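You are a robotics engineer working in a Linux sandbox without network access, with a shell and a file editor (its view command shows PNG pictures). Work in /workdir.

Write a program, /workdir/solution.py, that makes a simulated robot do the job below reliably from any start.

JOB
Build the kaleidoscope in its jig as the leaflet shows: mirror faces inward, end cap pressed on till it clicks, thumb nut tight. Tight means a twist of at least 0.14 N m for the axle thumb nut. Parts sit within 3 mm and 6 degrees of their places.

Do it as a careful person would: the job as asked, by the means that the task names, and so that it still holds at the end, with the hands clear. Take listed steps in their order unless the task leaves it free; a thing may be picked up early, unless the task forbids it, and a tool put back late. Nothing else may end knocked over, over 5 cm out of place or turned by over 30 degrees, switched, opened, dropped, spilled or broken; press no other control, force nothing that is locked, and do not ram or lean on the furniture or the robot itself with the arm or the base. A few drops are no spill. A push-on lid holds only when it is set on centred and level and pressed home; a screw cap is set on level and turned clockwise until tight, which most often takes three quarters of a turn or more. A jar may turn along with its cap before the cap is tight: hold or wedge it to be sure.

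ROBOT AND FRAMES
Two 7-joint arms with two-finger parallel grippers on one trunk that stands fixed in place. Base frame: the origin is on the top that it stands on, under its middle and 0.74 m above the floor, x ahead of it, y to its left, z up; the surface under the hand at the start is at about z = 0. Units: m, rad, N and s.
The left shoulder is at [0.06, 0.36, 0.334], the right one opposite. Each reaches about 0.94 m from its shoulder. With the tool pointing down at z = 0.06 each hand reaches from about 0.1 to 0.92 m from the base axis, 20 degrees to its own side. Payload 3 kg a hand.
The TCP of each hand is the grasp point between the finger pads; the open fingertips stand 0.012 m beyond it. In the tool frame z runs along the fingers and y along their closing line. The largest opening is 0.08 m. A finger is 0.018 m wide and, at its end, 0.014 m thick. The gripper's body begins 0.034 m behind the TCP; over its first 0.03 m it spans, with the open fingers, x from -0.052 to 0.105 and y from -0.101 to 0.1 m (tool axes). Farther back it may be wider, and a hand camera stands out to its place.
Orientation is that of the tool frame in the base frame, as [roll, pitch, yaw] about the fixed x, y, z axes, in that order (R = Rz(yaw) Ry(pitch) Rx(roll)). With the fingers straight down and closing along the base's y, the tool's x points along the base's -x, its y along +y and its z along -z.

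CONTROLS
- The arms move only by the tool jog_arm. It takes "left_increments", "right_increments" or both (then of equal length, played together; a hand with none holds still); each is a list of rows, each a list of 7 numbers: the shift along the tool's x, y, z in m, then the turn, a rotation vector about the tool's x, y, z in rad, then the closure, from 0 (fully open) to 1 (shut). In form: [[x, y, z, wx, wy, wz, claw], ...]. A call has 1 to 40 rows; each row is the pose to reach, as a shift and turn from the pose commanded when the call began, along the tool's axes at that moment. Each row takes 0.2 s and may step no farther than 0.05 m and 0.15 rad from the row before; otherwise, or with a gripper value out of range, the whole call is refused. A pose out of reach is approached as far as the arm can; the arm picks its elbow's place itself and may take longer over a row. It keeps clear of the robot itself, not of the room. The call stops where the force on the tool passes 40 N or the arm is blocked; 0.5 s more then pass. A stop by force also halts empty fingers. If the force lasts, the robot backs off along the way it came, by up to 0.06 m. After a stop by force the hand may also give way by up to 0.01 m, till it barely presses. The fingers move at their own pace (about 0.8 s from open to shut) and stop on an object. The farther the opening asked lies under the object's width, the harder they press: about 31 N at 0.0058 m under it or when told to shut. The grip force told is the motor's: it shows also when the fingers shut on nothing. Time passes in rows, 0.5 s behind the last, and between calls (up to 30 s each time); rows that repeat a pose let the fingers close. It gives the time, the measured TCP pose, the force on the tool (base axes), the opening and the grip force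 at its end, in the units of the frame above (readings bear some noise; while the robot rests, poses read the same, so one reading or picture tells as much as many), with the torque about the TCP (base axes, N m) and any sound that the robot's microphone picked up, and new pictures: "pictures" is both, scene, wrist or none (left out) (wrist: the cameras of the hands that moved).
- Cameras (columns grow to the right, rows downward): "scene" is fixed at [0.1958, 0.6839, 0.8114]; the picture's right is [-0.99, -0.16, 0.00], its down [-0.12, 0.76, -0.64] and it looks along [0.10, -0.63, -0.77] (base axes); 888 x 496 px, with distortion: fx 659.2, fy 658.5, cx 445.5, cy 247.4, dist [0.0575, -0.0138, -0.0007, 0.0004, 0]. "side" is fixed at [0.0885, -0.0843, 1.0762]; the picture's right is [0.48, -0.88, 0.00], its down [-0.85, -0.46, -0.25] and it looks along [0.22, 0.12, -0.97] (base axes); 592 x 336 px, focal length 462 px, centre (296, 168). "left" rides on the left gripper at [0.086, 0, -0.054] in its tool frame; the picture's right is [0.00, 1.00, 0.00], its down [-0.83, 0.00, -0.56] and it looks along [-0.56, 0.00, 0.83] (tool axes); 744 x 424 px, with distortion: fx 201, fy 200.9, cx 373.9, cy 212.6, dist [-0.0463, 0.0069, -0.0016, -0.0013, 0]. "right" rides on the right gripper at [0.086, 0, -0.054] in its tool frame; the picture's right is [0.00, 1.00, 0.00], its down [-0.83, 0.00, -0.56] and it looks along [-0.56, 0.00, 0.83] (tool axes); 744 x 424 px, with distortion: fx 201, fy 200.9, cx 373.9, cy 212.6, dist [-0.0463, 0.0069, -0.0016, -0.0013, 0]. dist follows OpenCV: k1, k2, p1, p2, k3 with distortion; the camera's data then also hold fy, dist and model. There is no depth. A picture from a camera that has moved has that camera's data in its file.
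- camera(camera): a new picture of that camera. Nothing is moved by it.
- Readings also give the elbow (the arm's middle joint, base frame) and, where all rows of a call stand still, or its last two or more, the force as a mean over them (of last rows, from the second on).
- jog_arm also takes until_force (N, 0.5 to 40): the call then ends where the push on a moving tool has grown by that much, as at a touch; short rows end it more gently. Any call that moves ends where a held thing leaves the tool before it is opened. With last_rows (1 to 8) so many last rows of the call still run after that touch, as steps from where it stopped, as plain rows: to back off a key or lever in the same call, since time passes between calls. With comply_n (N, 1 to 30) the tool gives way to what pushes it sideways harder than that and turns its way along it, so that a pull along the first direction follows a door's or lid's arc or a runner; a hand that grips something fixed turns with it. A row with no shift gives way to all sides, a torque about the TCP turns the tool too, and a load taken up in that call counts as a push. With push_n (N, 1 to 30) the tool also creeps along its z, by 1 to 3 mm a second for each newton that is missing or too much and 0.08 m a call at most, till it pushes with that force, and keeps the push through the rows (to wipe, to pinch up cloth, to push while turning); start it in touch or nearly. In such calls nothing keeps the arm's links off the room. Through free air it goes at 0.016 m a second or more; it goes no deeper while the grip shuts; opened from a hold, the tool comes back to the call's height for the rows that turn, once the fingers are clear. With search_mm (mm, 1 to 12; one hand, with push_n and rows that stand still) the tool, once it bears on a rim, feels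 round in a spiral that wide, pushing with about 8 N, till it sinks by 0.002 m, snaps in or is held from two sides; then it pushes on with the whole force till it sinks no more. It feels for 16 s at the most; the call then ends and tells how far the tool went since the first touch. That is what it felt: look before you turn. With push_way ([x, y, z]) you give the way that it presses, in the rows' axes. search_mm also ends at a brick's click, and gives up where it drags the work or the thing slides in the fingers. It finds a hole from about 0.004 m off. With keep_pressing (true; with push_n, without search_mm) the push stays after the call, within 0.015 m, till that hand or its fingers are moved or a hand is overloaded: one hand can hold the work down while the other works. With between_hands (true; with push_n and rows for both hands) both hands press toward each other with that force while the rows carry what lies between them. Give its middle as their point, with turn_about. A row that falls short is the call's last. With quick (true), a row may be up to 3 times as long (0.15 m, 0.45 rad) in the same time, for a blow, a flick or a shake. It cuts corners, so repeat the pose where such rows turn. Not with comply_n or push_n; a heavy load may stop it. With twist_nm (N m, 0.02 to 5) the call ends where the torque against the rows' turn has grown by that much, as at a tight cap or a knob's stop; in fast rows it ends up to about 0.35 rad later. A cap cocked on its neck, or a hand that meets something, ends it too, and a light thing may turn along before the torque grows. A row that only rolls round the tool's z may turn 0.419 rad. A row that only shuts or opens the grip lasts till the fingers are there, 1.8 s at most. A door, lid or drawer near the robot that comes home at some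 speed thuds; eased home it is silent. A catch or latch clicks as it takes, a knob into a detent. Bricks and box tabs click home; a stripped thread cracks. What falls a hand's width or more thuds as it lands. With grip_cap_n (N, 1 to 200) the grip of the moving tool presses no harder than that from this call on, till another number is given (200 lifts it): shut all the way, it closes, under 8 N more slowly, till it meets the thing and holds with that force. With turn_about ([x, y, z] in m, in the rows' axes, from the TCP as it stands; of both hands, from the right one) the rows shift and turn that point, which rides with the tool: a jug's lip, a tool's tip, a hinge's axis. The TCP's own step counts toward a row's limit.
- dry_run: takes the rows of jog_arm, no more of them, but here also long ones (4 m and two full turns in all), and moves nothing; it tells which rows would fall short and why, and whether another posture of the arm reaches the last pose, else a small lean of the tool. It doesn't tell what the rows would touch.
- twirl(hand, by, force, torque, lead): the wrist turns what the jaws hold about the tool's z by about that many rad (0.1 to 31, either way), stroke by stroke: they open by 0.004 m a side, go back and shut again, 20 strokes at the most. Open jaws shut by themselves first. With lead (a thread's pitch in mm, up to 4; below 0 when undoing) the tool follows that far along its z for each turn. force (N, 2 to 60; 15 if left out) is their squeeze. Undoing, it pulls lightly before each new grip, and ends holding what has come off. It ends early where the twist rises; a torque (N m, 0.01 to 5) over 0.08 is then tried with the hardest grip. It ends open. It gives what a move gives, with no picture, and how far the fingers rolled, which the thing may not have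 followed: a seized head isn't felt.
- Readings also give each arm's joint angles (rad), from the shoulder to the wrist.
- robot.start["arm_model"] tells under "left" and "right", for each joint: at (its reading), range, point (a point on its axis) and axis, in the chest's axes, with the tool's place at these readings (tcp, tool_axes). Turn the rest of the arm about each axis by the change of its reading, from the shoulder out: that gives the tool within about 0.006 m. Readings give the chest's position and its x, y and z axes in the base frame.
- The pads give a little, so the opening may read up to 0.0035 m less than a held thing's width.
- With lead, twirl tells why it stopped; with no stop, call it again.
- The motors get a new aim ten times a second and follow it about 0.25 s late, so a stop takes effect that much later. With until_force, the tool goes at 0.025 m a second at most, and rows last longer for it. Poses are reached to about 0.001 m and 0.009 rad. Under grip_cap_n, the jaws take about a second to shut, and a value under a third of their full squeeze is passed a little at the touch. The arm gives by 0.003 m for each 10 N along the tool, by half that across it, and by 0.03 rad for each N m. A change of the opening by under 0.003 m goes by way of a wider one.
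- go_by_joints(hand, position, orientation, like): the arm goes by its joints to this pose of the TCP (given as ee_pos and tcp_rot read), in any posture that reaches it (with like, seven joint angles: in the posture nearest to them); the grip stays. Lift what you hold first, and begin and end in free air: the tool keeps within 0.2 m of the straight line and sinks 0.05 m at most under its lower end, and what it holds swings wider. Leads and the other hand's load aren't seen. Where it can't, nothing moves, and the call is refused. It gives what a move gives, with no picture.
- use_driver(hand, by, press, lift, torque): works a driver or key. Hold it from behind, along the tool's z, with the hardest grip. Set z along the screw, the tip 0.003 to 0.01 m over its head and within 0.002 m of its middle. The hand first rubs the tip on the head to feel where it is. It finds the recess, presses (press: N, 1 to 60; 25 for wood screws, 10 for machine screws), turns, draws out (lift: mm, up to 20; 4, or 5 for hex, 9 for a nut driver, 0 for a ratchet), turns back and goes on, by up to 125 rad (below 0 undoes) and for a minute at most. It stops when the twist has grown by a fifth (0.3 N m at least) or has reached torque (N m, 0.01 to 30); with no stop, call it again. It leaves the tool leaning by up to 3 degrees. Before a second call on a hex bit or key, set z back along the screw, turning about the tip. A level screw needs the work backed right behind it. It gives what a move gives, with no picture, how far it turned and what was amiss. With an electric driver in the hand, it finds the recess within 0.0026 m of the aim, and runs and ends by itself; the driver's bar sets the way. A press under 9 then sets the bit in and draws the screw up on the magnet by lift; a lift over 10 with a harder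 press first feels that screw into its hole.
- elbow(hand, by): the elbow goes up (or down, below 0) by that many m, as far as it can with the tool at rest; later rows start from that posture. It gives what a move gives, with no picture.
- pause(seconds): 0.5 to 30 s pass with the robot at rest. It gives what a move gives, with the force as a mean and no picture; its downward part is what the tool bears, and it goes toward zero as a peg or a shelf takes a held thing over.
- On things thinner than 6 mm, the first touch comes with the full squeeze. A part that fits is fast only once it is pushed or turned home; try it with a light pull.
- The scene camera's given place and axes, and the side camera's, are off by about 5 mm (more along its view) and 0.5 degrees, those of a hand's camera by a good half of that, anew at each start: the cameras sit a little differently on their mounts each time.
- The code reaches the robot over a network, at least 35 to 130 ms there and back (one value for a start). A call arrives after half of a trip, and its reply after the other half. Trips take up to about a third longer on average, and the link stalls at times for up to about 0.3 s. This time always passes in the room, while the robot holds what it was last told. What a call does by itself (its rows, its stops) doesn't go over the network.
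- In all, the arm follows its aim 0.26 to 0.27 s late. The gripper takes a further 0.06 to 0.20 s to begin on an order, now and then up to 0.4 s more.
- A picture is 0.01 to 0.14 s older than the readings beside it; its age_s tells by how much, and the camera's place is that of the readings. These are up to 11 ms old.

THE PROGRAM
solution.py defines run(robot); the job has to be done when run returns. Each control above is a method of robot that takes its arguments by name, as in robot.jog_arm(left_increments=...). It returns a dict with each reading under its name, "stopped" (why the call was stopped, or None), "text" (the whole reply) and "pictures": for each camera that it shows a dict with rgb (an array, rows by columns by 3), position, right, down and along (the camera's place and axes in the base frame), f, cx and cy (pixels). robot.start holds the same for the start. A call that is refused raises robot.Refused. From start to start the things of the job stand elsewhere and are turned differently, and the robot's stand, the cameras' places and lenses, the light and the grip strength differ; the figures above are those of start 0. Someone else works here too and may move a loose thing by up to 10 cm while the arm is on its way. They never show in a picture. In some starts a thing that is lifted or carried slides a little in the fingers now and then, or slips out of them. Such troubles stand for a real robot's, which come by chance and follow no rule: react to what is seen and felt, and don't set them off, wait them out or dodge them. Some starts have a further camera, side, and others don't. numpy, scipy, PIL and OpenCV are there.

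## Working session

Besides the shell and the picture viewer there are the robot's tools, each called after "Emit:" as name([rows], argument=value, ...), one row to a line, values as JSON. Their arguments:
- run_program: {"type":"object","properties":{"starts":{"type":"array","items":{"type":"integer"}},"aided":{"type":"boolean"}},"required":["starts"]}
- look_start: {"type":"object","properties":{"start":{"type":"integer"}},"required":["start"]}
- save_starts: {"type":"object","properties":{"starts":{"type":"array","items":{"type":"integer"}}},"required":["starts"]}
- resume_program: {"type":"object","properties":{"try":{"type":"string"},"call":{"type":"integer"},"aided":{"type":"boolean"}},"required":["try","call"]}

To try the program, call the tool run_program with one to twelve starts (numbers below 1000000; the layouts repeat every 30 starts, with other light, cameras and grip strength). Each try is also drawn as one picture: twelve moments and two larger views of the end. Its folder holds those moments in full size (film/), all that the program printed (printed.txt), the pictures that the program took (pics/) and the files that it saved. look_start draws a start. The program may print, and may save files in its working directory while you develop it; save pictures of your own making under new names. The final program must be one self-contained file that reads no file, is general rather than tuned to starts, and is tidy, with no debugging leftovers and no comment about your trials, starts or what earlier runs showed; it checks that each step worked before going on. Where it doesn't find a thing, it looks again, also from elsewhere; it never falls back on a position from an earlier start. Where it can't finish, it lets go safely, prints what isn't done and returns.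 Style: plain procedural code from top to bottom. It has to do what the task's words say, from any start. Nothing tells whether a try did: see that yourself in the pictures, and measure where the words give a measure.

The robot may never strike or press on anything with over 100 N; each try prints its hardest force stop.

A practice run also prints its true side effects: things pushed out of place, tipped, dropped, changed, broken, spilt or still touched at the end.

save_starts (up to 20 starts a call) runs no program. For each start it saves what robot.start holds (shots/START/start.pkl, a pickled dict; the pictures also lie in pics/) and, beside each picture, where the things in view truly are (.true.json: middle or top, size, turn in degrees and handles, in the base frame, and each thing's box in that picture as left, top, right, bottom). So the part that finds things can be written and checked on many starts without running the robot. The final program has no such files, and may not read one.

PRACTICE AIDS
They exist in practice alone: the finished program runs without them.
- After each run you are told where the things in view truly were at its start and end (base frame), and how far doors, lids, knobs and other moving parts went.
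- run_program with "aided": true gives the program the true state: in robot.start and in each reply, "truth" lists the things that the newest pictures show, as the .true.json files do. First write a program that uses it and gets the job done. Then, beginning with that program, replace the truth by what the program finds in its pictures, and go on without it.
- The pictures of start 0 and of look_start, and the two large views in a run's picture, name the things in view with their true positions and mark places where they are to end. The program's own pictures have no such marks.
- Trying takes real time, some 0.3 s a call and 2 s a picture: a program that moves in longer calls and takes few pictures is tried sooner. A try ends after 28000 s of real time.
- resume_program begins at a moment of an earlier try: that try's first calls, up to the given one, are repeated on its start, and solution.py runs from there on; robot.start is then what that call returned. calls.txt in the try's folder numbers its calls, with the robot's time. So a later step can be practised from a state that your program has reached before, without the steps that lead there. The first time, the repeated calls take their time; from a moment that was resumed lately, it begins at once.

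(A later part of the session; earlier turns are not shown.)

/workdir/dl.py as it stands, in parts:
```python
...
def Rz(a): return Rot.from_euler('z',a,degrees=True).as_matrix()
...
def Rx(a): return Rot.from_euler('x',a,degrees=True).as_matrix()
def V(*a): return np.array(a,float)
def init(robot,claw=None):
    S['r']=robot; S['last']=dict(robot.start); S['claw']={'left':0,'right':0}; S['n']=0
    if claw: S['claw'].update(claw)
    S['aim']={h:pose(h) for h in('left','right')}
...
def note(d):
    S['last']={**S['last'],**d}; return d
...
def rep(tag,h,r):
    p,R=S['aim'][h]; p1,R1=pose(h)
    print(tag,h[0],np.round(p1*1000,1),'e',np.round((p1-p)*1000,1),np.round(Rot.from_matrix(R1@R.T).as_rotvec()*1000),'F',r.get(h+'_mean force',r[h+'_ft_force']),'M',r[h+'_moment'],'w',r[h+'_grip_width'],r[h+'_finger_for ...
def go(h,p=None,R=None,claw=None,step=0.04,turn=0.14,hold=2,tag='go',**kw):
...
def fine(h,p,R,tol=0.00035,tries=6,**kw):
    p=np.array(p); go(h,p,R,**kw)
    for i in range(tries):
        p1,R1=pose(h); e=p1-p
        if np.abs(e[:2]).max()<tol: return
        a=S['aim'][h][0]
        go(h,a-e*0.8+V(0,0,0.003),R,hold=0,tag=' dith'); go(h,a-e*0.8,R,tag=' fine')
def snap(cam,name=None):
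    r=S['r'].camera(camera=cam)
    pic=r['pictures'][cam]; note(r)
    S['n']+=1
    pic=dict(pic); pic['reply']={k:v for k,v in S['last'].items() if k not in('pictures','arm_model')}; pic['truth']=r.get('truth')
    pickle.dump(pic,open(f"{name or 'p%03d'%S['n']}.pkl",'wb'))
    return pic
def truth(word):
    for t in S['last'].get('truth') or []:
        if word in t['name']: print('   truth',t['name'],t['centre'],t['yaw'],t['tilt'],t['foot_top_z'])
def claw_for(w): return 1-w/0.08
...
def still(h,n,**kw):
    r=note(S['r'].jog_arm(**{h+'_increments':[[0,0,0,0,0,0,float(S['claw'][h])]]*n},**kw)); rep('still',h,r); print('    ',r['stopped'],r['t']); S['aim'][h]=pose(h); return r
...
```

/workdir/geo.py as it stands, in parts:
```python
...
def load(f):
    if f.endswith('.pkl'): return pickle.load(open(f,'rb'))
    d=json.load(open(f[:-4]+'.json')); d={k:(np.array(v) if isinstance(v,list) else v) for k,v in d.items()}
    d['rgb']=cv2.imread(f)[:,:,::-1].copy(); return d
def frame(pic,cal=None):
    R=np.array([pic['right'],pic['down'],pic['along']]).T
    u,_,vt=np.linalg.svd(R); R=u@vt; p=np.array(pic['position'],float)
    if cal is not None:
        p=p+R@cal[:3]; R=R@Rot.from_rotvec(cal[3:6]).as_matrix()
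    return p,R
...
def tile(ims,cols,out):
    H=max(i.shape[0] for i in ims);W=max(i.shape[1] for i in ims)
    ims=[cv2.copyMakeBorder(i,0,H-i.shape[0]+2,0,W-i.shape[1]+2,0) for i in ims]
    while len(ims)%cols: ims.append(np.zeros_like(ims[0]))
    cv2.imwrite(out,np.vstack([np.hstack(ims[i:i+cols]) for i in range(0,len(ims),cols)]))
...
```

View /workdir/runs/022_start0/film.png

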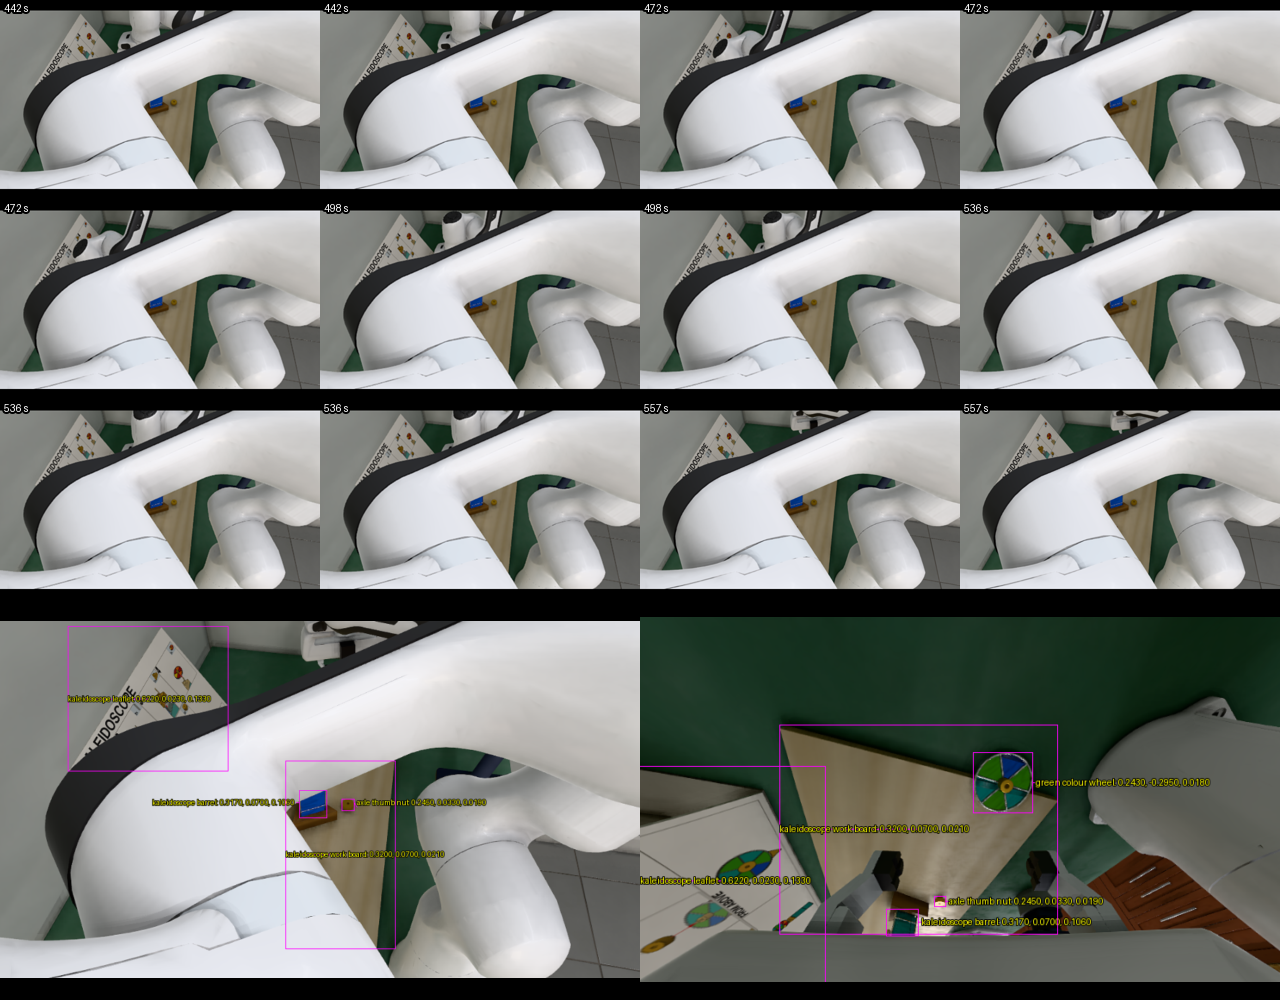

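```bash
cd /workdir; python - <<'EOF'
import pickle,numpy as np
np.set_printoptions(precision=4,suppress=True,linewidth=200)
for s in (0,1,2,5):
    d=pickle.load(open(f'shots/{s}/start.pkl','rb'))
    if s==0: print([k for k in d]); print(d['text'][:3000])
    m=d['arm_model']['right']
    if s<2: print(m)
    print(s,d['right_joint angles'],d['left_joint angles'],d['right_ee_pos'],d['left_ee_pos'],d['chest position'])
EOF
cat runs/022_start0/calls.txt | tail -3; ls runs/022_start0
```

```text
['stopped', 'text', 't', 'left_ee_pos', 'left_tcp_rot', 'left_ft_force', 'left_moment', 'left_grip_width', 'left_finger_force', 'left_joint angles', 'left_elbow', 'right_ee_pos', 'right_tcp_rot', 'right_ft_force', 'right_moment', 'right_grip_width', 'right_finger_force', 'right_joint angles', 'right_elbow', 'chest position', 'chest axes', 'pictures', 'arm_model']
t: 0.0
left_ee_pos: [0.4052, 0.4086, 0.3709]
left_tcp_rot: [-3.141, 0.0, -3.141]
left_ft_force: [-0.6, 0.1, -0.2]
left_moment: [0.02, 0.02, 0.02]
left_grip_width: 0.08
left_finger_force: 0.1
left_joint angles: [-0.106, -0.658, -0.028, 2.585, -0.019, 1.215, -0.122]
left_elbow: [-0.0673, 0.3486, 0.6345]
right_ee_pos: [0.5619, -0.0799, 0.3395]
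right_tcp_rot: [-3.142, 0.0, 3.142]
right_ft_force: [0.1, -0.8, 0.1]
right_moment: [-0.01, -0.02, -0.01]
right_grip_width: 0.0804
right_finger_force: 0.1
right_joint angles: [0.428, 0.075, 0.084, 1.955, -0.007, 1.112, 0.515]
right_elbow: [0.1542, -0.3105, 0.6398]
chest position: [-0.0001, 0.0001, 0.3338]
chest axes: [[1.0, 0.0, 0.0], [0.0, 1.0, 0.0], [0.0, 0.0, 1.0]]
{'at': [0.42743, 0.07575, 0.08378, 1.95477, -0.00698, 1.11143, 0.51417], 'range': [[-2.86234, 2.86234], [-1.72788, 1.72788], [-2.86234, 2.86234], [0.10472, 3.03687], [-2.86234, 2.86234], [-0.57596, 3.12414], [-3.64774, 2.07694]], 'point': [[0.06, -0.36, 0.0], [0.06, -0.36, 0.0], [0.0818, -0.3501, 0.3151], [0.1535, -0.3098, 0.3089], [0.4853, -0.123, 0.2126], [0.4853, -0.123, 0.2126], [0.5619, -0.0798, 0.1056]], 'axis': [[0.0, 0.0, 1.0], [-0.4146, 0.91, 0.0], [0.0689, 0.0314, 0.9971], [-0.4891, 0.8722, 0.0063], [0.7804, 0.4408, -0.4434], [-0.4918, 0.8707, 0.0], [0.0, 0.0, -1.0]], 'slides': [False, False, False, False, False, False, False], 'tcp': [0.5619, -0.0798, 0.0056], 'tool_axes': [[-1.0, 0.0, 0.0], [0.0, 1.0, 0.0], [0.0, 0.0, -1.0]]}
0 [0.428, 0.075, 0.084, 1.955, -0.007, 1.112, 0.515] [-0.106, -0.658, -0.028, 2.585, -0.019, 1.215, -0.122] [0.5619, -0.0799, 0.3395] [0.4052, 0.4086, 0.3709] [-0.0001, 0.0001, 0.3338]
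{'at': [0.32463, -0.20438, 0.10769, 2.15286, 0.02356, 1.19206, 0.42132], 'range': [[-2.86234, 2.86234], [-1.72788, 1.72788], [-2.86234, 2.86234], [0.10472, 3.03687], [-2.86234, 2.86234], [-0.57596, 3.12414], [-3.64774, 2.07694]], 'point': [[0.06, -0.36, 0.0], [0.06, -0.36, 0.0], [-0.0008, -0.3805, 0.3095], [0.0725, -0.3464, 0.3261], [0.4251, -0.1863, 0.2608], [0.4251, -0.1863, 0.2608], [0.5054, -0.1503, 0.1538]], 'axis': [[0.0, 0.0, 1.0], [-0.3189, 0.9478, 0.0], [-0.1924, -0.0647, 0.9792], [-0.4168, 0.9087, -0.0218], [0.8479, 0.38, -0.3697], [-0.409, 0.9125, 0.0], [0.0, 0.0, -1.0]], 'slides': [False, False, False, False, False, False, False], 'tcp': [0.5054, -0.1503, 0.0538], 'tool_axes': [[-1.0, 0.0, 0.0], [0.0, 1.0, 0.0], [0.0, 0.0, -1.0]]}
1 [0.325, -0.204, 0.108, 2.152, 0.023, 1.192, 0.421] [0.098, -0.29, 0.082, 2.377, 0.026, 1.054, 0.162] [0.5055, -0.1502, 0.3876] [0.5042, 0.2772, 0.3351] [-0.0, -0.0, 0.3341]
2 [0.141, 0.089, 0.093, 1.927, -0.009, 1.126, 0.237] [0.087, -0.086, 0.082, 2.168, 0.009, 1.059, 0.164] [0.6248, -0.2268, 0.3434] [0.5712, 0.2722, 0.3331] [0.0, 0.0, 0.334]
5 [-0.01, -0.194, 0.073, 2.309, 0.016, 1.026, 0.052] [0.119, 0.094, 0.073, 1.951, -0.007, 1.096, 0.195] [0.5385, -0.3283, 0.3245] [0.6289, 0.2512, 0.3314] [-0.0001, 0.0, 0.334]
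354 555.4 s camera
355 556.3 s jog_arm
356 556.5 s camera
calls.txt
film
film.png
p001.pkl
p002.pkl
p003.pkl
p004.pkl
p005.pkl
pics
printed.txt
solution.py
```

```bash
cd /workdir; cat > kin.py <<'EOF'
import numpy as np, pickle
from scipy.spatial.transform import Rotation as Rot
def skew(a): return np.array([[0,-a[2],a[1]],[a[2],0,-a[0]],[-a[1],a[0],0]])
def turn(a,t):
    K=skew(a); return np.eye(3)+np.sin(t)*K+(1-np.cos(t))*K@K
def model(start,h):
    m=start['arm_model'][h]; c=np.array(start['chest position'])
    ax=np.array(m['axis']); ax/=np.linalg.norm(ax,axis=1,keepdims=True)
    u,_,vt=np.linalg.svd(np.array(m['tool_axes']).T)
    return dict(at=np.array(m['at']),lim=np.array(m['range']),pt=np.array(m['point'])+c,ax=ax,tcp=np.array(m['tcp'])+c,R=u@vt)
def fk(M,q):
    R=np.eye(3); t=np.zeros(3); P=np.zeros((7,3)); A=np.zeros((7,3))
    for i in range(7):
        P[i]=R@M['pt'][i]+t; A[i]=R@M['ax'][i]
        Q=turn(A[i],q[i]-M['at'][i]); R=Q@R; t=Q@(t-P[i])+P[i]
    return R@M['tcp']+t,R@M['R'],P,A
def jac(p,P,A): return np.vstack([np.cross(A,p-P).T,A.T])
def track(M,q,p1,R1,W=None,n=None):
    q=np.array(q,float); p0,R0,_,_=fk(M,q)
    w=Rot.from_matrix(R1@R0.T).as_rotvec(); n=n or int(max(np.linalg.norm(p1-p0)/.01,np.linalg.norm(w)/.03))+1
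    W=np.ones(7) if W is None else W
    for k in list(range(1,n+1))+[n,n]:
        pk=p0+(p1-p0)*k/n; Rk=Rot.from_rotvec(w*k/n).as_matrix()@R0
        p,R,P,A=fk(M,q); J=jac(p,P,A)*W
        e=np.r_[pk-p,Rot.from_matrix(Rk@R.T).as_rotvec()]
        q+=W*(J.T@np.linalg.solve(J@J.T+1e-6*np.eye(6),e))
    return q
EOF
python - <<'EOF'
import glob,pickle,numpy as np
from kin import *
np.set_printoptions(precision=3,suppress=True,linewidth=200)
st=pickle.load(open('shots/0/start.pkl','rb')); M=model(st,'right')
for run in ('011','012','021','022'):
    prev=None
    for f in sorted(glob.glob(f'runs/{run}_start0/p*.pkl')):
        r=pickle.load(open(f,'rb'))['reply']; q=np.array(r['right_joint angles'])
        p,R,P,A=fk(M,q)
        if prev is not None and np.abs(q-prev).max()>.1:
            qq=track(M,prev,p,R)
            print(f[5:],'fk err',(p-r['right_ee_pos'])*1000,'q',q,'dq3',round(q[2]-prev[2],3),'pred err',qq-q)
        prev=q
EOF
```

```text
011_start0/p002.pkl fk err [ 0.338 -0.032 -0.02 ] q [ 0.949  0.394  0.344  2.053 -1.066  0.836 -1.082] dq3 -0.042 pred err [ 0.005 -0.001 -0.005  0.     0.002 -0.002 -0.001]
011_start0/p003.pkl fk err [-0.38   0.272 -0.372] q [ 0.791  0.496  0.517  2.032 -1.206  0.885 -0.991] dq3 0.173 pred err [ 0.174 -0.038 -0.194  0.008  0.082 -0.071 -0.031]
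011_start0/p006.pkl fk err [-0.786  0.253  0.045] q [ 0.716  0.244  0.613  2.035 -0.937  0.969 -1.253] dq3 0.07 pred err [-0.002  0.     0.002 -0.    -0.     0.     0.   ]
011_start0/p007.pkl fk err [-0.491  0.53   0.188] q [ 0.569 -0.093  0.536  2.449 -0.866  0.67  -1.361] dq3 -0.077 pred err [ 0.004  0.    -0.004 -0.    -0.     0.     0.   ]
012_start0/p002.pkl fk err [-0.157  0.578  0.517] q [ 0.515  0.265  0.838  2.016 -0.969  1.03  -1.257] dq3 0.419 pred err [ 0.373 -0.067 -0.409  0.012  0.107 -0.075 -0.055]
012_start0/p003.pkl fk err [-0.425  0.522 -0.029] q [ 0.356 -0.187  0.747  2.449 -0.705  0.667 -1.501] dq3 -0.091 pred err [-0.001 -0.     0.001  0.     0.    -0.    -0.   ]
012_start0/p004.pkl fk err [-0.391  0.354  0.073] q [ 0.311 -0.033  0.791  2.454 -0.956  0.646 -1.269] dq3 0.044 pred err [-0.008 -0.     0.008  0.     0.    -0.    -0.   ]
012_start0/p005.pkl fk err [ 0.045  0.122 -0.389] q [ 0.365  0.267  0.726  2.407 -1.368  0.71  -0.92 ] dq3 -0.065 pred err [-0.009  0.002  0.01  -0.    -0.002  0.003  0.001]
012_start0/p007.pkl fk err [ 0.04  -0.192  0.329] q [ 0.342 -0.126  0.761  2.461 -0.813  0.648 -1.398] dq3 0.033 pred err [-0.016 -0.002  0.016  0.     0.004 -0.002 -0.002]
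012_start0/p008.pkl fk err [-1.101 -0.045 -0.436] q [ 0.482  0.698  0.846  1.513 -0.183  1.255 -1.843] dq3 0.085 pred err [ 0.016 -0.011 -0.024  0.001  0.019 -0.002 -0.011]
012_start0/p010.pkl fk err [-0.047  0.175  0.183] q [-0.089 -0.51   1.134  2.527  0.829  0.628 -0.609] dq3 0.274 pred err [ 0.206  0.137 -0.194  0.026 -0.228 -0.1    0.155]
012_start0/p011.pkl fk err [-0.168  0.517  0.284] q [-0.218 -0.361  1.332  2.569  0.84   0.424 -0.623] dq3 0.198 pred err [ 0.003  0.003 -0.003  0.001 -0.006 -0.003  0.004]
012_start0/p012.pkl fk err [-0.37  -0.175  0.008] q [-0.946 -0.283  2.133  2.545  1.077  0.194 -0.84 ] dq3 0.801 pred err [-0.055  0.026  0.052  0.008 -0.053 -0.024  0.037]
012_start0/p014.pkl fk err [-0.341  0.518  0.043] q [-0.101 -0.433  1.182  2.553  0.81   0.531 -0.595] dq3 -0.937 pred err [-0.002 -0.002  0.002 -0.     0.003  0.001 -0.002]
012_start0/p015.pkl fk err [-0.461  0.042  0.138] q [-1.618 -0.871  2.496  1.066  0.771  1.557 -2.224] dq3 1.314 pred err [ 2.235  1.88  -1.5    0.025 -1.226 -0.101  0.503]
012_start0/p016.pkl fk err [-0.563  0.197 -0.43 ] q [-1.576 -0.899  2.367  1.014  0.862  1.641 -2.231] dq3 -0.129 pred err [-0.056  0.04   0.126  0.008 -0.096 -0.037  0.027]
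012_start0/p017.pkl fk err [ 0.058 -0.066  0.12 ] q [-0.597 -0.895  1.497  2.091  0.576  1.323  1.656] dq3 -0.87 pred err [-0.539  0.827  0.768  0.027 -0.826 -0.127 -5.648]
012_start0/p018.pkl fk err [-0.029  0.149  0.144] q [-0.642 -0.836  1.637  2.155  0.565  1.171  1.714] dq3 0.14 pred err [ 0.004 -0.088 -0.027 -0.009  0.081  0.045 -0.057]
012_start0/p019.pkl fk err [-0.704  0.921 -0.058] q [-0.785 -0.803  1.874  2.194  0.578  0.979  1.765] dq3 0.237 pred err [ 0.031 -0.089 -0.044 -0.01   0.096  0.049 -0.064]
012_start0/p021.pkl fk err [-0.104 -0.21  -0.457] q [-0.611 -0.724  1.597  2.135  0.438  1.194  1.78 ] dq3 -0.272 pred err [-0.     0.007  0.002  0.001 -0.007 -0.003  0.005]
021_start0/p002.pkl fk err [ 0.273 -0.053 -0.111] q [ 0.59  -0.012  0.401  2.262  0.     0.892 -0.579] dq3 0.022 pred err [ 0.004  0.    -0.004  0.    -0.    -0.     0.   ]
021_start0/p003.pkl fk err [-0.59   0.501 -0.648] q [ 0.475  0.777  0.394  1.808 -0.052  0.972 -2.534] dq3 -0.007 pred err [-0.075  0.025  0.081 -0.001 -0.078  0.005  0.05 ]
021_start0/p005.pkl fk err [0.265 0.265 0.041] q [ 0.23   0.531  0.361  2.19  -0.052  0.864 -2.761] dq3 -0.033 pred err [ 0.003 -0.001 -0.003  0.     0.002 -0.    -0.002]
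021_start0/p006.pkl fk err [ 0.225 -0.698 -0.409] q [ 0.525  0.199  0.124  2.543 -0.066  0.401 -0.862] dq3 -0.237 pred err [ 0.109 -0.002 -0.101  0.     0.051 -0.001 -0.037]
021_start0/p007.pkl fk err [-0.042 -0.412 -0.136] q [ 0.534  0.326  0.099  2.51  -0.11   0.309 -0.84 ] dq3 -0.025 pred err [ 0.003 -0.    -0.003  0.     0.003 -0.    -0.002]
021_start0/p008.pkl fk err [ 0.107 -0.068 -0.204] q [ 0.579  0.428  0.054  2.487 -0.106  0.227 -0.84 ] dq3 -0.045 pred err [-0.022  0.001  0.017 -0.001 -0.03   0.001  0.022]
021_start0/p010.pkl fk err [-0.116  0.518  0.099] q [ 0.517 -0.157  0.136  2.473  0.028  0.824 -0.939] dq3 0.082 pred err [ 0.022  0.    -0.022  0.    -0.005 -0.     0.004]
021_start0/p011.pkl fk err [-0.229 -0.033 -0.672] q [ 0.658  0.009  0.33   2.279 -0.005  0.855 -0.581] dq3 0.194 pred err [ 0.007 -0.    -0.007  0.     0.    -0.    -0.   ]
021_start0/p016.pkl fk err [0.207 0.315 0.231] q [ 0.639 -0.002  0.354  2.274  0.002  0.869 -0.581] dq3 0.015 pred err [ 0.003  0.    -0.003  0.    -0.    -0.     0.   ]
022_start0/p002.pkl fk err [-0.415  0.087 -0.474] q [ 0.553 -0.349 -0.387  2.96  -0.075  0.85  -2.869] dq3 -0.382 pred err [-0.008  0.001  0.009  0.     0.004 -0.    -0.003]
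022_start0/p004.pkl fk err [-0.027  0.108 -0.044] q [-0.752 -1.417  1.436  3.032  1.417  1.504 -2.52 ] dq3 1.897 pred err [ 1.084  0.904 -1.575  0.127 -1.449 -0.963  0.881]
```

```bash
cd /workdir; ls shots/*/pics/*side.png | head -20; python - <<'EOF'
import cv2,numpy as np,glob
fs=sorted(glob.glob('shots/*/pics/*side.png'))[:2]
ims=[cv2.resize(cv2.imread(f),None,fx=1.3,fy=1.3) for f in fs]
a=np.hstack(ims)
b=np.hstack([cv2.imread('shots/3/pics/'+x) for x in sorted(__import__('os').listdir('shots/3/pics')) if x.endswith(('left.png','right.png'))])
W=max(a.shape[1],b.shape[1])
pad=lambda i:cv2.copyMakeBorder(i,0,0,0,W-i.shape[1],0)
cv2.imwrite('v/a.png',np.vstack([pad(a),pad(b)]))
EOF
```

```text
shots/0/pics/000_side.png
shots/1/pics/000_side.png
shots/10/pics/000_side.png
shots/11/pics/000_side.png
shots/12/pics/000_side.png
shots/13/pics/000_side.png
shots/14/pics/000_side.png
shots/15/pics/000_side.png
shots/16/pics/000_side.png
shots/17/pics/000_side.png
shots/18/pics/000_side.png
shots/19/pics/000_side.png
shots/2/pics/000_side.png
shots/20/pics/000_side.png
shots/21/pics/000_side.png
shots/22/pics/000_side.png
shots/23/pics/000_side.png
shots/24/pics/000_side.png
shots/25/pics/000_side.png
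shots/26/pics/000_side.png
```

View /workdir/v/a.png

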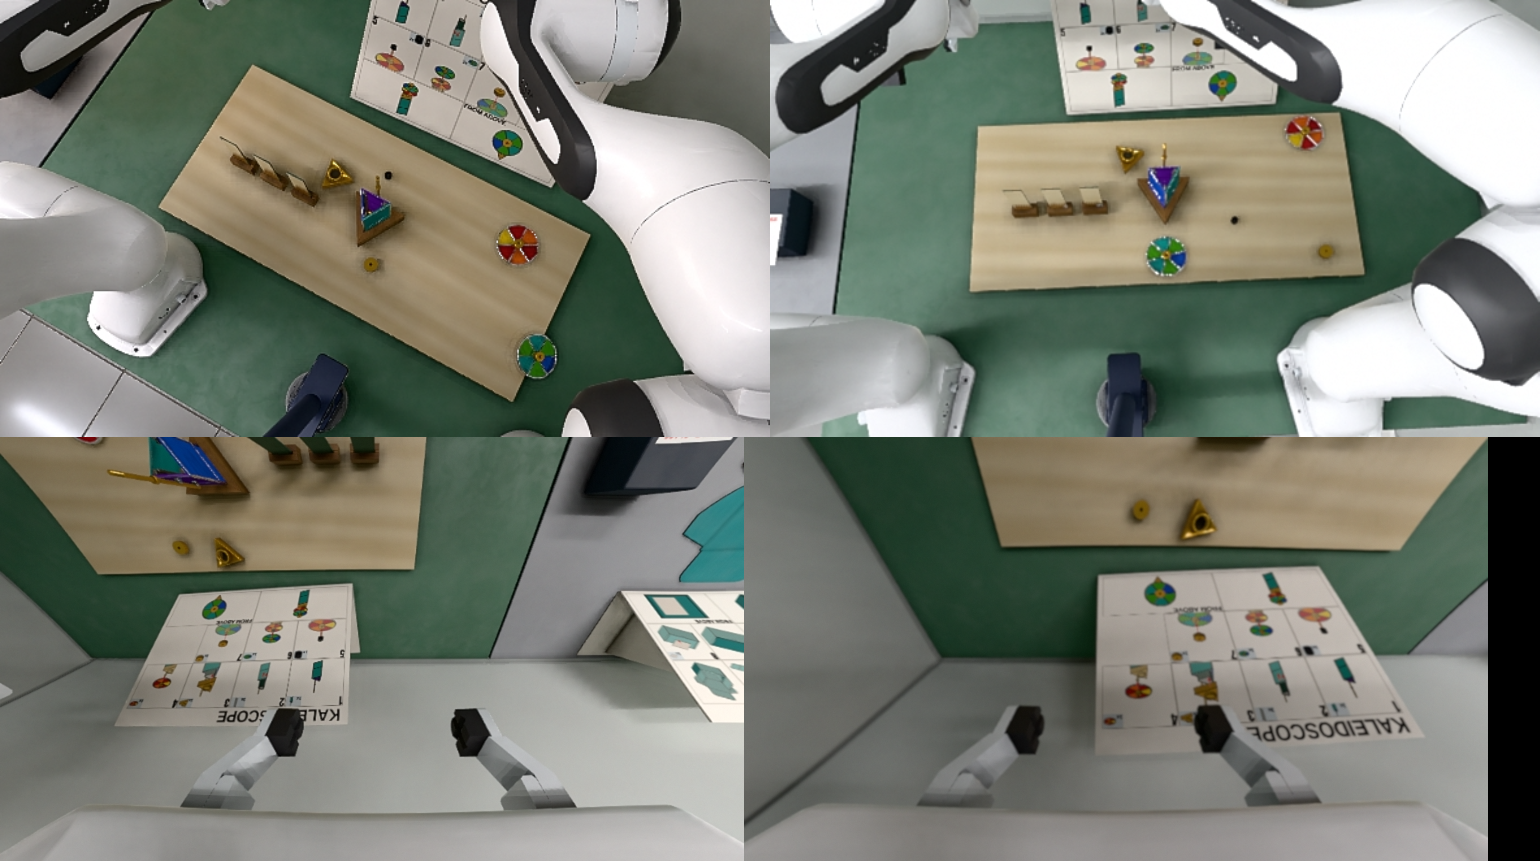

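```bash
mkdir -p /workdir/src; cd /workdir; cat > src/a_head.py <<'EOF'
"""Builds the kaleidoscope in its jig with the right arm, guided by that hand's camera and by touch."""
from itertools import product
from types import SimpleNamespace

import cv2
import numpy as np
from scipy.optimize import least_squares
from scipy.spatial.transform import Rotation

MM = 0.001
UP = np.array([0.0, 0.0, 1.0])
DOWN = np.diag([-1.0, 1.0, -1.0])

# What the program has learnt so far in this run.
S = SimpleNamespace()


# ---------------------------------------------------------------- poses (4 x 4 matrices)

def rot(axis, degrees):
    return Rotation.from_euler(axis, degrees, degrees=True).as_matrix()


def pose(place=(0, 0, 0), turn=np.eye(3)):
    result = np.eye(4)
    result[:3, :3], result[:3, 3] = turn, place
    return result


def shifted(poses, by):
    result = np.array(poses)
    result[..., :3, 3] += by
    return result


def apply(frame, points):
    return np.asarray(points) @ frame[:3, :3].T + frame[:3, 3]


def inverse(frames):
    return np.linalg.inv(frames)


def rotvec(turn):
    return Rotation.from_matrix(turn).as_rotvec()


def spin(vector):
    return Rotation.from_rotvec(vector).as_matrix()


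def yaw_of(frame):
    return np.degrees(np.arctan2(frame[1, 0], frame[0, 0]))


def tilt_of(frame):
    return np.degrees(np.arccos(np.clip(frame[..., 2, 2], -1, 1)))


def unit(vector):
    return vector / (np.linalg.norm(vector, axis=-1, keepdims=True) + 1e-12)

EOF
cat > kin2.py <<'EOF'
exec(open('/workdir/src/a_head.py').read())
def read_arm_model(start):
    model, chest = start['arm_model']['right'], np.array(start['chest position'])
    S.arm = SimpleNamespace(
        at=np.array(model['at']), low=np.array(model['range'])[:, 0], high=np.array(model['range'])[:, 1],
        point=np.array(model['point']) + chest, axis=unit(np.array(model['axis'])),
        tool=pose(np.array(model['tcp']) + chest, spin(rotvec(np.array(model['tool_axes']).T))))

def chain(q):
    turn, shift = np.tile(np.eye(3), (len(q), 1, 1)), np.zeros((len(q), 3))
    points, axes = np.empty((2, len(q), 7, 3))
    for i, (point, axis) in enumerate(zip(S.arm.point, S.arm.axis)):
        points[:, i], axes[:, i] = turn @ point + shift, turn @ axis
        turn = turn @ spin(np.outer(q[:, i] - S.arm.at[i], axis))
        shift = points[:, i] - turn @ point
    frames = np.tile(np.eye(4), (len(q), 1, 1))
    frames[:, :3, :3], frames[:, :3, 3] = turn, shift
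    return frames @ S.arm.tool, points, axes

def follow(q, goals, rounds, margin=0.0):
    q = np.array(q)
    for _ in range(rounds + 1):
        tool, points, axes = chain(q)
        miss = np.c_[goals[..., :3, 3] - tool[:, :3, 3], 0.3 * rotvec(goals[..., :3, :3] @ tool[:, :3, :3].transpose(0, 2, 1))]
        if _ == rounds: break
        jac = np.concatenate([np.cross(axes, tool[:, None, :3, 3] - points), 0.3 * axes], 2)
        step = (jac @ np.linalg.solve(jac.transpose(0, 2, 1) @ jac + 1e-4 * np.eye(6), miss[..., None]))[..., 0]
        step /= np.maximum(1, np.abs(step).max(1, keepdims=True) / 0.4)
        q = np.clip(q + step, S.arm.low + margin, S.arm.high - margin)
    return q, np.linalg.norm(miss, axis=1)

def arm_balls(q):
    tool, p, a = chain(q)
    wrist, over = p[:, 4], p[:, 6] - 0.107 * a[:, 6]
    balls = [(p[:, 1] + 0.14 * a[:, 2], 0.062), (p[:, 1] + 0.22 * a[:, 2], 0.062),
             (p[:, 3] + 0.06 * a[:, 3], 0.06), (p[:, 3] - 0.06 * a[:, 3], 0.06),
             (wrist - 0.3 * a[:, 4], 0.062), (wrist - 0.21 * a[:, 4], 0.06), (wrist - 0.12 * a[:, 4] + 0.07 * a[:, 5], 0.04),
             (wrist + 0.07 * a[:, 5], 0.06), (wrist, 0.06), (over - 0.02 * a[:, 6], 0.058), (over + 0.02 * a[:, 6], 0.055),
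             (over + 0.075 * a[:, 6], 0.05)]
    return np.stack([b[0] for b in balls], 1), np.array([b[1] for b in balls])
def seeds(goal):
    az=np.arctan2(goal[1,3]-S.arm.point[0,1],goal[0,3]-S.arm.point[0,0])
    return np.array([[az-sw,0.1,sw,2.2,q5,0.9,q7] for sw in(-1.2,-.6,0,.6,1.2) for q5 in(-2.4,0,2.4) for q7 in (-2.8,-.8,1.2)])
EOF
python - <<'EOF'
from kin2 import *
import pickle,time
np.set_printoptions(precision=3,suppress=True,linewidth=200)
read_arm_model(pickle.load(open('shots/0/start.pkl','rb')))
for name,g in (('green vert',pose((.243,-.295,.035),rot('z',180)@DOWN)),('green vert',pose((.243,-.295,.035),rot('z',0)@DOWN)),('lean',pose((.243,-.295,.035),rot('z',200)@rot('y',-30)@DOWN))):
    t=time.time(); q,e=follow(seeds(g),g,40,0.1); print(name,time.time()-t)
    b,r=arm_balls(q)
    for qi,ei,bi in zip(q,e,b):
        if ei<.001: print(qi,'ymin %.3f'%(bi[:,1]-r).min(),'xmin %.3f'%(bi[:,0]-r).min(),'zmin %.3f'%(bi[:,2]-r).min())
for q in ([0.559, -0.658, -0.005, 2.852, -0.003, 0.962, -2.131],[0.614, -0.356, -0.461, 2.96, -0.117, 0.852, -2.836],[0.553, -0.349, -0.387, 2.96, -0.075, 0.85, -2.869]):
    b,r=arm_balls(np.array([q])); print(b[0,:,1]-r)
EOF
```

```text
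green vert 0.025048255920410156
[ 0.038  0.214 -0.063  2.918 -2.212 -0.017 -0.953] ymin -0.480 xmin 0.028 zmin 0.117
[ 0.063  0.217 -0.081  2.912 -2.232 -0.022 -0.926] ymin -0.477 xmin 0.028 zmin 0.117
[ 0.064  0.217 -0.082  2.912 -2.234 -0.022 -0.924] ymin -0.477 xmin 0.028 zmin 0.117
[ 0.051  0.215 -0.073  2.915 -2.223 -0.02  -0.939] ymin -0.478 xmin 0.028 zmin 0.117
[ 0.065  0.213 -0.087  2.916 -2.212 -0.023 -0.949] ymin -0.477 xmin 0.027 zmin 0.118
[ 0.066  0.217 -0.083  2.912 -2.235 -0.023 -0.922] ymin -0.477 xmin 0.028 zmin 0.117
[-0.024  0.209 -0.018  2.93  -2.171 -0.004 -1.012] ymin -0.485 xmin 0.027 zmin 0.117
[ 0.307  0.261 -0.123  2.802 -2.762 -0.086 -0.19 ] ymin -0.440 xmin 0.032 zmin 0.117
green vert 0.0237119197845459
[ 0.278  0.252 -0.156  2.826 -2.607 -0.076 -3.548] ymin -0.454 xmin 0.032 zmin 0.117
[ 0.373  0.261  0.124  2.802  2.762 -0.086 -2.271] ymin -0.409 xmin 0.032 zmin 0.117
[ 0.278  0.252 -0.156  2.826 -2.607 -0.076 -3.548] ymin -0.454 xmin 0.032 zmin 0.117
[ 0.373  0.261  0.124  2.802  2.762 -0.086 -2.271] ymin -0.409 xmin 0.032 zmin 0.117
[ 0.295  0.257 -0.141  2.813 -2.69  -0.082 -3.432] ymin -0.447 xmin 0.032 zmin 0.117
[ 0.384  0.258  0.141  2.812  2.692 -0.082 -2.172] ymin -0.409 xmin 0.031 zmin 0.117
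[ 0.631  0.215  0.072  2.915  2.22  -0.019 -1.518] ymin -0.404 xmin 0.022 zmin 0.117
[ 0.307  0.261 -0.123  2.802 -2.762 -0.086 -3.332] ymin -0.440 xmin 0.032 zmin 0.117
[ 0.62   0.216  0.08   2.913  2.229 -0.022 -1.531] ymin -0.404 xmin 0.022 zmin 0.117
[ 0.622  0.216  0.078  2.913  2.227 -0.021 -1.528] ymin -0.404 xmin 0.022 zmin 0.117
[ 0.497  0.232  0.151  2.877  2.368 -0.05  -1.724] ymin -0.407 xmin 0.026 zmin 0.117
[ 0.627  0.216  0.075  2.914  2.223 -0.02  -1.522] ymin -0.404 xmin 0.022 zmin 0.117
[ 0.63   0.215  0.073  2.915  2.221 -0.019 -1.519] ymin -0.404 xmin 0.022 zmin 0.117
[ 0.307  0.261 -0.123  2.802 -2.762 -0.086 -3.332] ymin -0.440 xmin 0.032 zmin 0.117
[ 0.621  0.216  0.079  2.913  2.227 -0.021 -1.529] ymin -0.404 xmin 0.022 zmin 0.117
[ 0.602  0.218  0.092  2.909  2.244 -0.025 -1.552] ymin -0.405 xmin 0.023 zmin 0.117
lean 0.026463031768798828
[ 2.06  -0.44  -2.015  2.92  -0.787  0.762 -2.601] ymin -0.587 xmin 0.026 zmin 0.099
[ 2.026 -0.478 -1.998  2.914 -0.833  0.791 -2.569] ymin -0.599 xmin 0.026 zmin 0.099
[-0.467 -0.493 -0.437 -0.539 -0.429 -0.388 -0.27  -0.239 -0.298 -0.249 -0.247 -0.242]
[-0.45  -0.466 -0.415 -0.532 -0.45  -0.428 -0.322 -0.316 -0.382 -0.355 -0.352 -0.347]
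[-0.447 -0.461 -0.407 -0.524 -0.442 -0.422 -0.316 -0.312 -0.38  -0.354 -0.351 -0.346]
```

```bash
cd /workdir; cat >> dl.py <<'EOF'
def joints(h,p,R,like):
    r=note(S['r'].go_by_joints(hand=h,position=list(map(float,p)),orientation=Rot.from_matrix(R).as_euler('xyz').tolist(),like=list(map(float,like))))
    S['aim'][h]=(np.array(p,float),R); rep('joints',h,r); print('   t',r['t'],'q',r[h+'_joint angles'],'like',np.round(like,3)); return r
EOF
cat > solution.py <<'EOF'
import sys,pickle
sys.path.insert(0,'/workdir')
from dl import *
import kin2 as K
def ik(p,R,seed):
    q,e=K.follow(np.array([seed]),K.pose(p,R),40,.15); print('ik',q.round(3),e); return q[0]
def run(robot):
    K.read_arm_model(pickle.load(open('/workdir/shots/0/start.pkl','rb')))
    init(robot,claw={'right':claw_for(.04)}); h='right'
    print(robot.start['t'],robot.start['right_joint angles'])
    R=Rz(120)@DOWN; p=V(.42,-.1,.28)
    r=joints(h,p,R,ik(p,R,[.5,0,.2,2.3,0,.9,-1.5])); print(r['text'])
    joints(h,p,R,ik(p,R,[1.,0,-.5,2.3,0,.9,-1.5]))
    go(h)
    c=V(.243,-.295,.018); Rw=Rx(17); n=Rw[:,2]
    R=Rw@Rz(180)@DOWN
    q=ik(c+.012*n,R,[.2,.24,-.15,2.86,-2.5,-.06,-.55])
    q2=K.track if 0 else None
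    for k in range(1,9): q,e=K.follow(q[None],K.pose(c+(.012+.01*k)*n,R),3); q=q[0]
    b,r=K.arm_balls(q[None]); print(q,e,(b[0,:,1]-r).min())
    joints(h,c+.092*n,R,q); snap(h); truth('green')
    go(h,c+.04*n,R,step=.02); snap(h)
    go(h,c+.012*n,R,step=.01,until_force=3); snap(h); print(S['last']['right_joint angles'])
    go(h,claw=1,hold=5); snap(h); truth('green')
    go(h,c+.08*n,R,step=.02); snap(h); truth('green')
    R=Rz(90)@DOWN; p=V(.40,-.12,.15)
    joints(h,p,R,ik(p,R,[.5,0,.2,2.3,0,.9,-1.])); snap(h); truth('green')
    A=V(.3437,.0712,0); z0=.019
    go(h,p+V(0,0,.1),R); go(h,A+V(0,0,.25),R); snap(h); truth('green')
    fine(h,A+V(0,0,.204+z0),R,tries=2); snap(h); truth('green')
    for i in range(4):
        go(h,S['aim'][h][0]*V(1,1,0)+V(0,0,z0+.172),step=.004,until_force=3,tag='  down'); snap(h); truth('green')
        if pose(h)[0][2]<z0+.178: break
        still(h,3,push_n=4,search_mm=3)
    go(h,claw=claw_for(.03),hold=4); snap(h); truth('green')
    go(h,S['aim'][h][0]+V(0,0,.08),step=.02); snap(h); truth('green')
EOF
```

```text
(no output)
```

Emit:
resume_program(try="021_start0", call=344, aided=true)

```text
start 0: the program ran to its end; ended at 649 s after 40 calls; force stops 0; side effects: none; picture: runs/023_start0/film.png
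truly, at the start (base frame, m): mirror strip middle [0.299, 0.2, 0.077], turned -90.0 degrees; mirror strip middle [0.299, 0.265, 0.077], turned -90.0 degrees; mirror strip middle [0.299, 0.33, 0.077], turned -90.0 degrees; red colour wheel middle [0.404, -0.181, 0.019], turned -122.0 degrees; green colour wheel middle [0.243, -0.295, 0.018], turned 57.0 degrees; black spacer middle [0.408, 0.086, 0.017], turned 41.0 degrees; brass end cap middle [0.352, 0.173, 0.024], turned -109.0 degrees; axle thumb nut middle [0.245, 0.033, 0.019], turned 123.0 degrees; kaleidoscope leaflet middle [0.622, 0.023, 0.133], turned -88.0 degrees; kaleidoscope barrel middle [0.317, 0.07, 0.106], turned -90.0 degrees; kaleidoscope work board middle [0.32, 0.07, 0.021], turned -90.0 degrees
truly, at the end (base frame, m): red colour wheel middle [0.343, 0.07, 0.158], turned -121.0 degrees; green colour wheel middle [0.243, -0.295, 0.018], turned 57.0 degrees; black spacer middle [0.343, 0.07, 0.17], turned 32.0 degrees; brass end cap middle [0.325, 0.063, 0.134], turned 31.0 degrees; axle thumb nut middle [0.245, 0.033, 0.019], turned 123.0 degrees; kaleidoscope barrel middle [0.317, 0.07, 0.106], turned -90.0 degrees; kaleidoscope work board middle [0.32, 0.07, 0.021], turned -90.0 degrees; kaleidoscope leaflet middle [0.622, 0.023, 0.133], turned -88.0 degrees; label middle [0.249, 0.8, 0.075], turned -90.0 degrees; label feeder middle [0.286, 0.8, 0.038], turned -90.0 degrees

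     None 588.7
  down r [345.2  72.2 212.8] e [ 0.4  0.  21.8] [0. 0. 0.] F [0.2, -0.4, 0.1] M [0.02, 0.02, 0.03] w 0.0 24.4 stopped in row 2 (right hand): the force on the tool changed by as much as was asked; the commanded pose now l {'hardest press of base, trunk or arm so far': '47 N', 'stops so far': 4}
   truth green colour wheel [0.243, -0.295, 0.018] 57.0 17 [-0.004, 0.04]
still r [344.6  70.4 212.8] e [-0.6 -1.8  0. ] [ -6.  -4. -11.] F [0.32, -0.24, 4.03] M [-0.02, 0.0, -0.04] w 0.0 24.1  {'the right tool went since the first touch': [0.0006, -0.0019, -0.0001], 'hardest press of base, trunk or arm so far': '47 N', 'stops so far': 4}
     None 607.0
  down r [344.4  70.8 212.9] e [-0.2  0.4 21.9] [ 2. -1.  4.] F [-0.6, -0.5, 1.2] M [-0.01, 0.03, 0.0] w 0.0 24.1 stopped in row 2 (right hand): the force on the tool changed by as much as was asked; the commanded pose now l {'hardest press of base, trunk or arm so far': '47 N', 'stops so far': 4}
   truth green colour wheel [0.243, -0.295, 0.018] 57.0 17 [-0.004, 0.04]
still r [345.1  69.4 212.9] e [ 0.7 -1.4  0. ] [  3.   5. -14.] F [-0.05, -0.09, 4.07] M [0.01, -0.03, -0.01] w 0.0 24.0  {'the right tool went since the first touch': [0.0009, -0.0017, 0.0002], 'hardest press of base, trunk or arm so far': '47 N', 'stops so far': 4}
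     None 625.2
  down r [345.5  69.2 212.6] e [ 0.4 -0.2 21.6] [ 4. -2. 12.] F [0.4, -0.5, 1.7] M [0.04, -0.02, 0.01] w 0.0 23.8 stopped in row 2 (right hand): the force on the tool changed by as much as was asked; the commanded pose now l {'hardest press of base, trunk or arm so far': '47 N', 'stops so far': 4}
   truth green colour wheel [0.243, -0.295, 0.018] 57.0 17 [-0.004, 0.039]
still r [343.9  67.9 213.1] e [-1.6 -1.3  0.5] [-7. -3. -4.] F [0.14, 0.65, 4.13] M [0.02, 0.0, -0.05] w 0.0 24.0  {'the right tool went since the first touch': [-0.0014, -0.0011, 0.0003], 'hardest press of base, trunk or arm so far': '47 N', 'stops so far': 4}
     None 643.7
go r [343.9  67.8 212.9] e [ 0.  -0.1 -0.2] [0. 0. 0.] F [-0.05, 0.07, 0.04] M [0.01, 0.02, 0.0] w 0.03 0.1  {'hardest press of base, trunk or arm so far': '47 N', 'stops so far': 4}
   truth green colour wheel [0.243, -0.295, 0.018] 57.0 17 [-0.004, 0.039]
go r [342.8  67.2 290.9] e [-1.1 -0.7 -2.2] [-0.  0. 18.] F [-0.16, -0.05, 0.31] M [-0.03, 0.0, -0.04] w 0.03 0.1  {'hardest press of base, trunk or arm so far': '47 N', 'stops so far': 4}
   truth green colour wheel [0.243, -0.295, 0.018] 57.0 17 [-0.004, 0.039]
```

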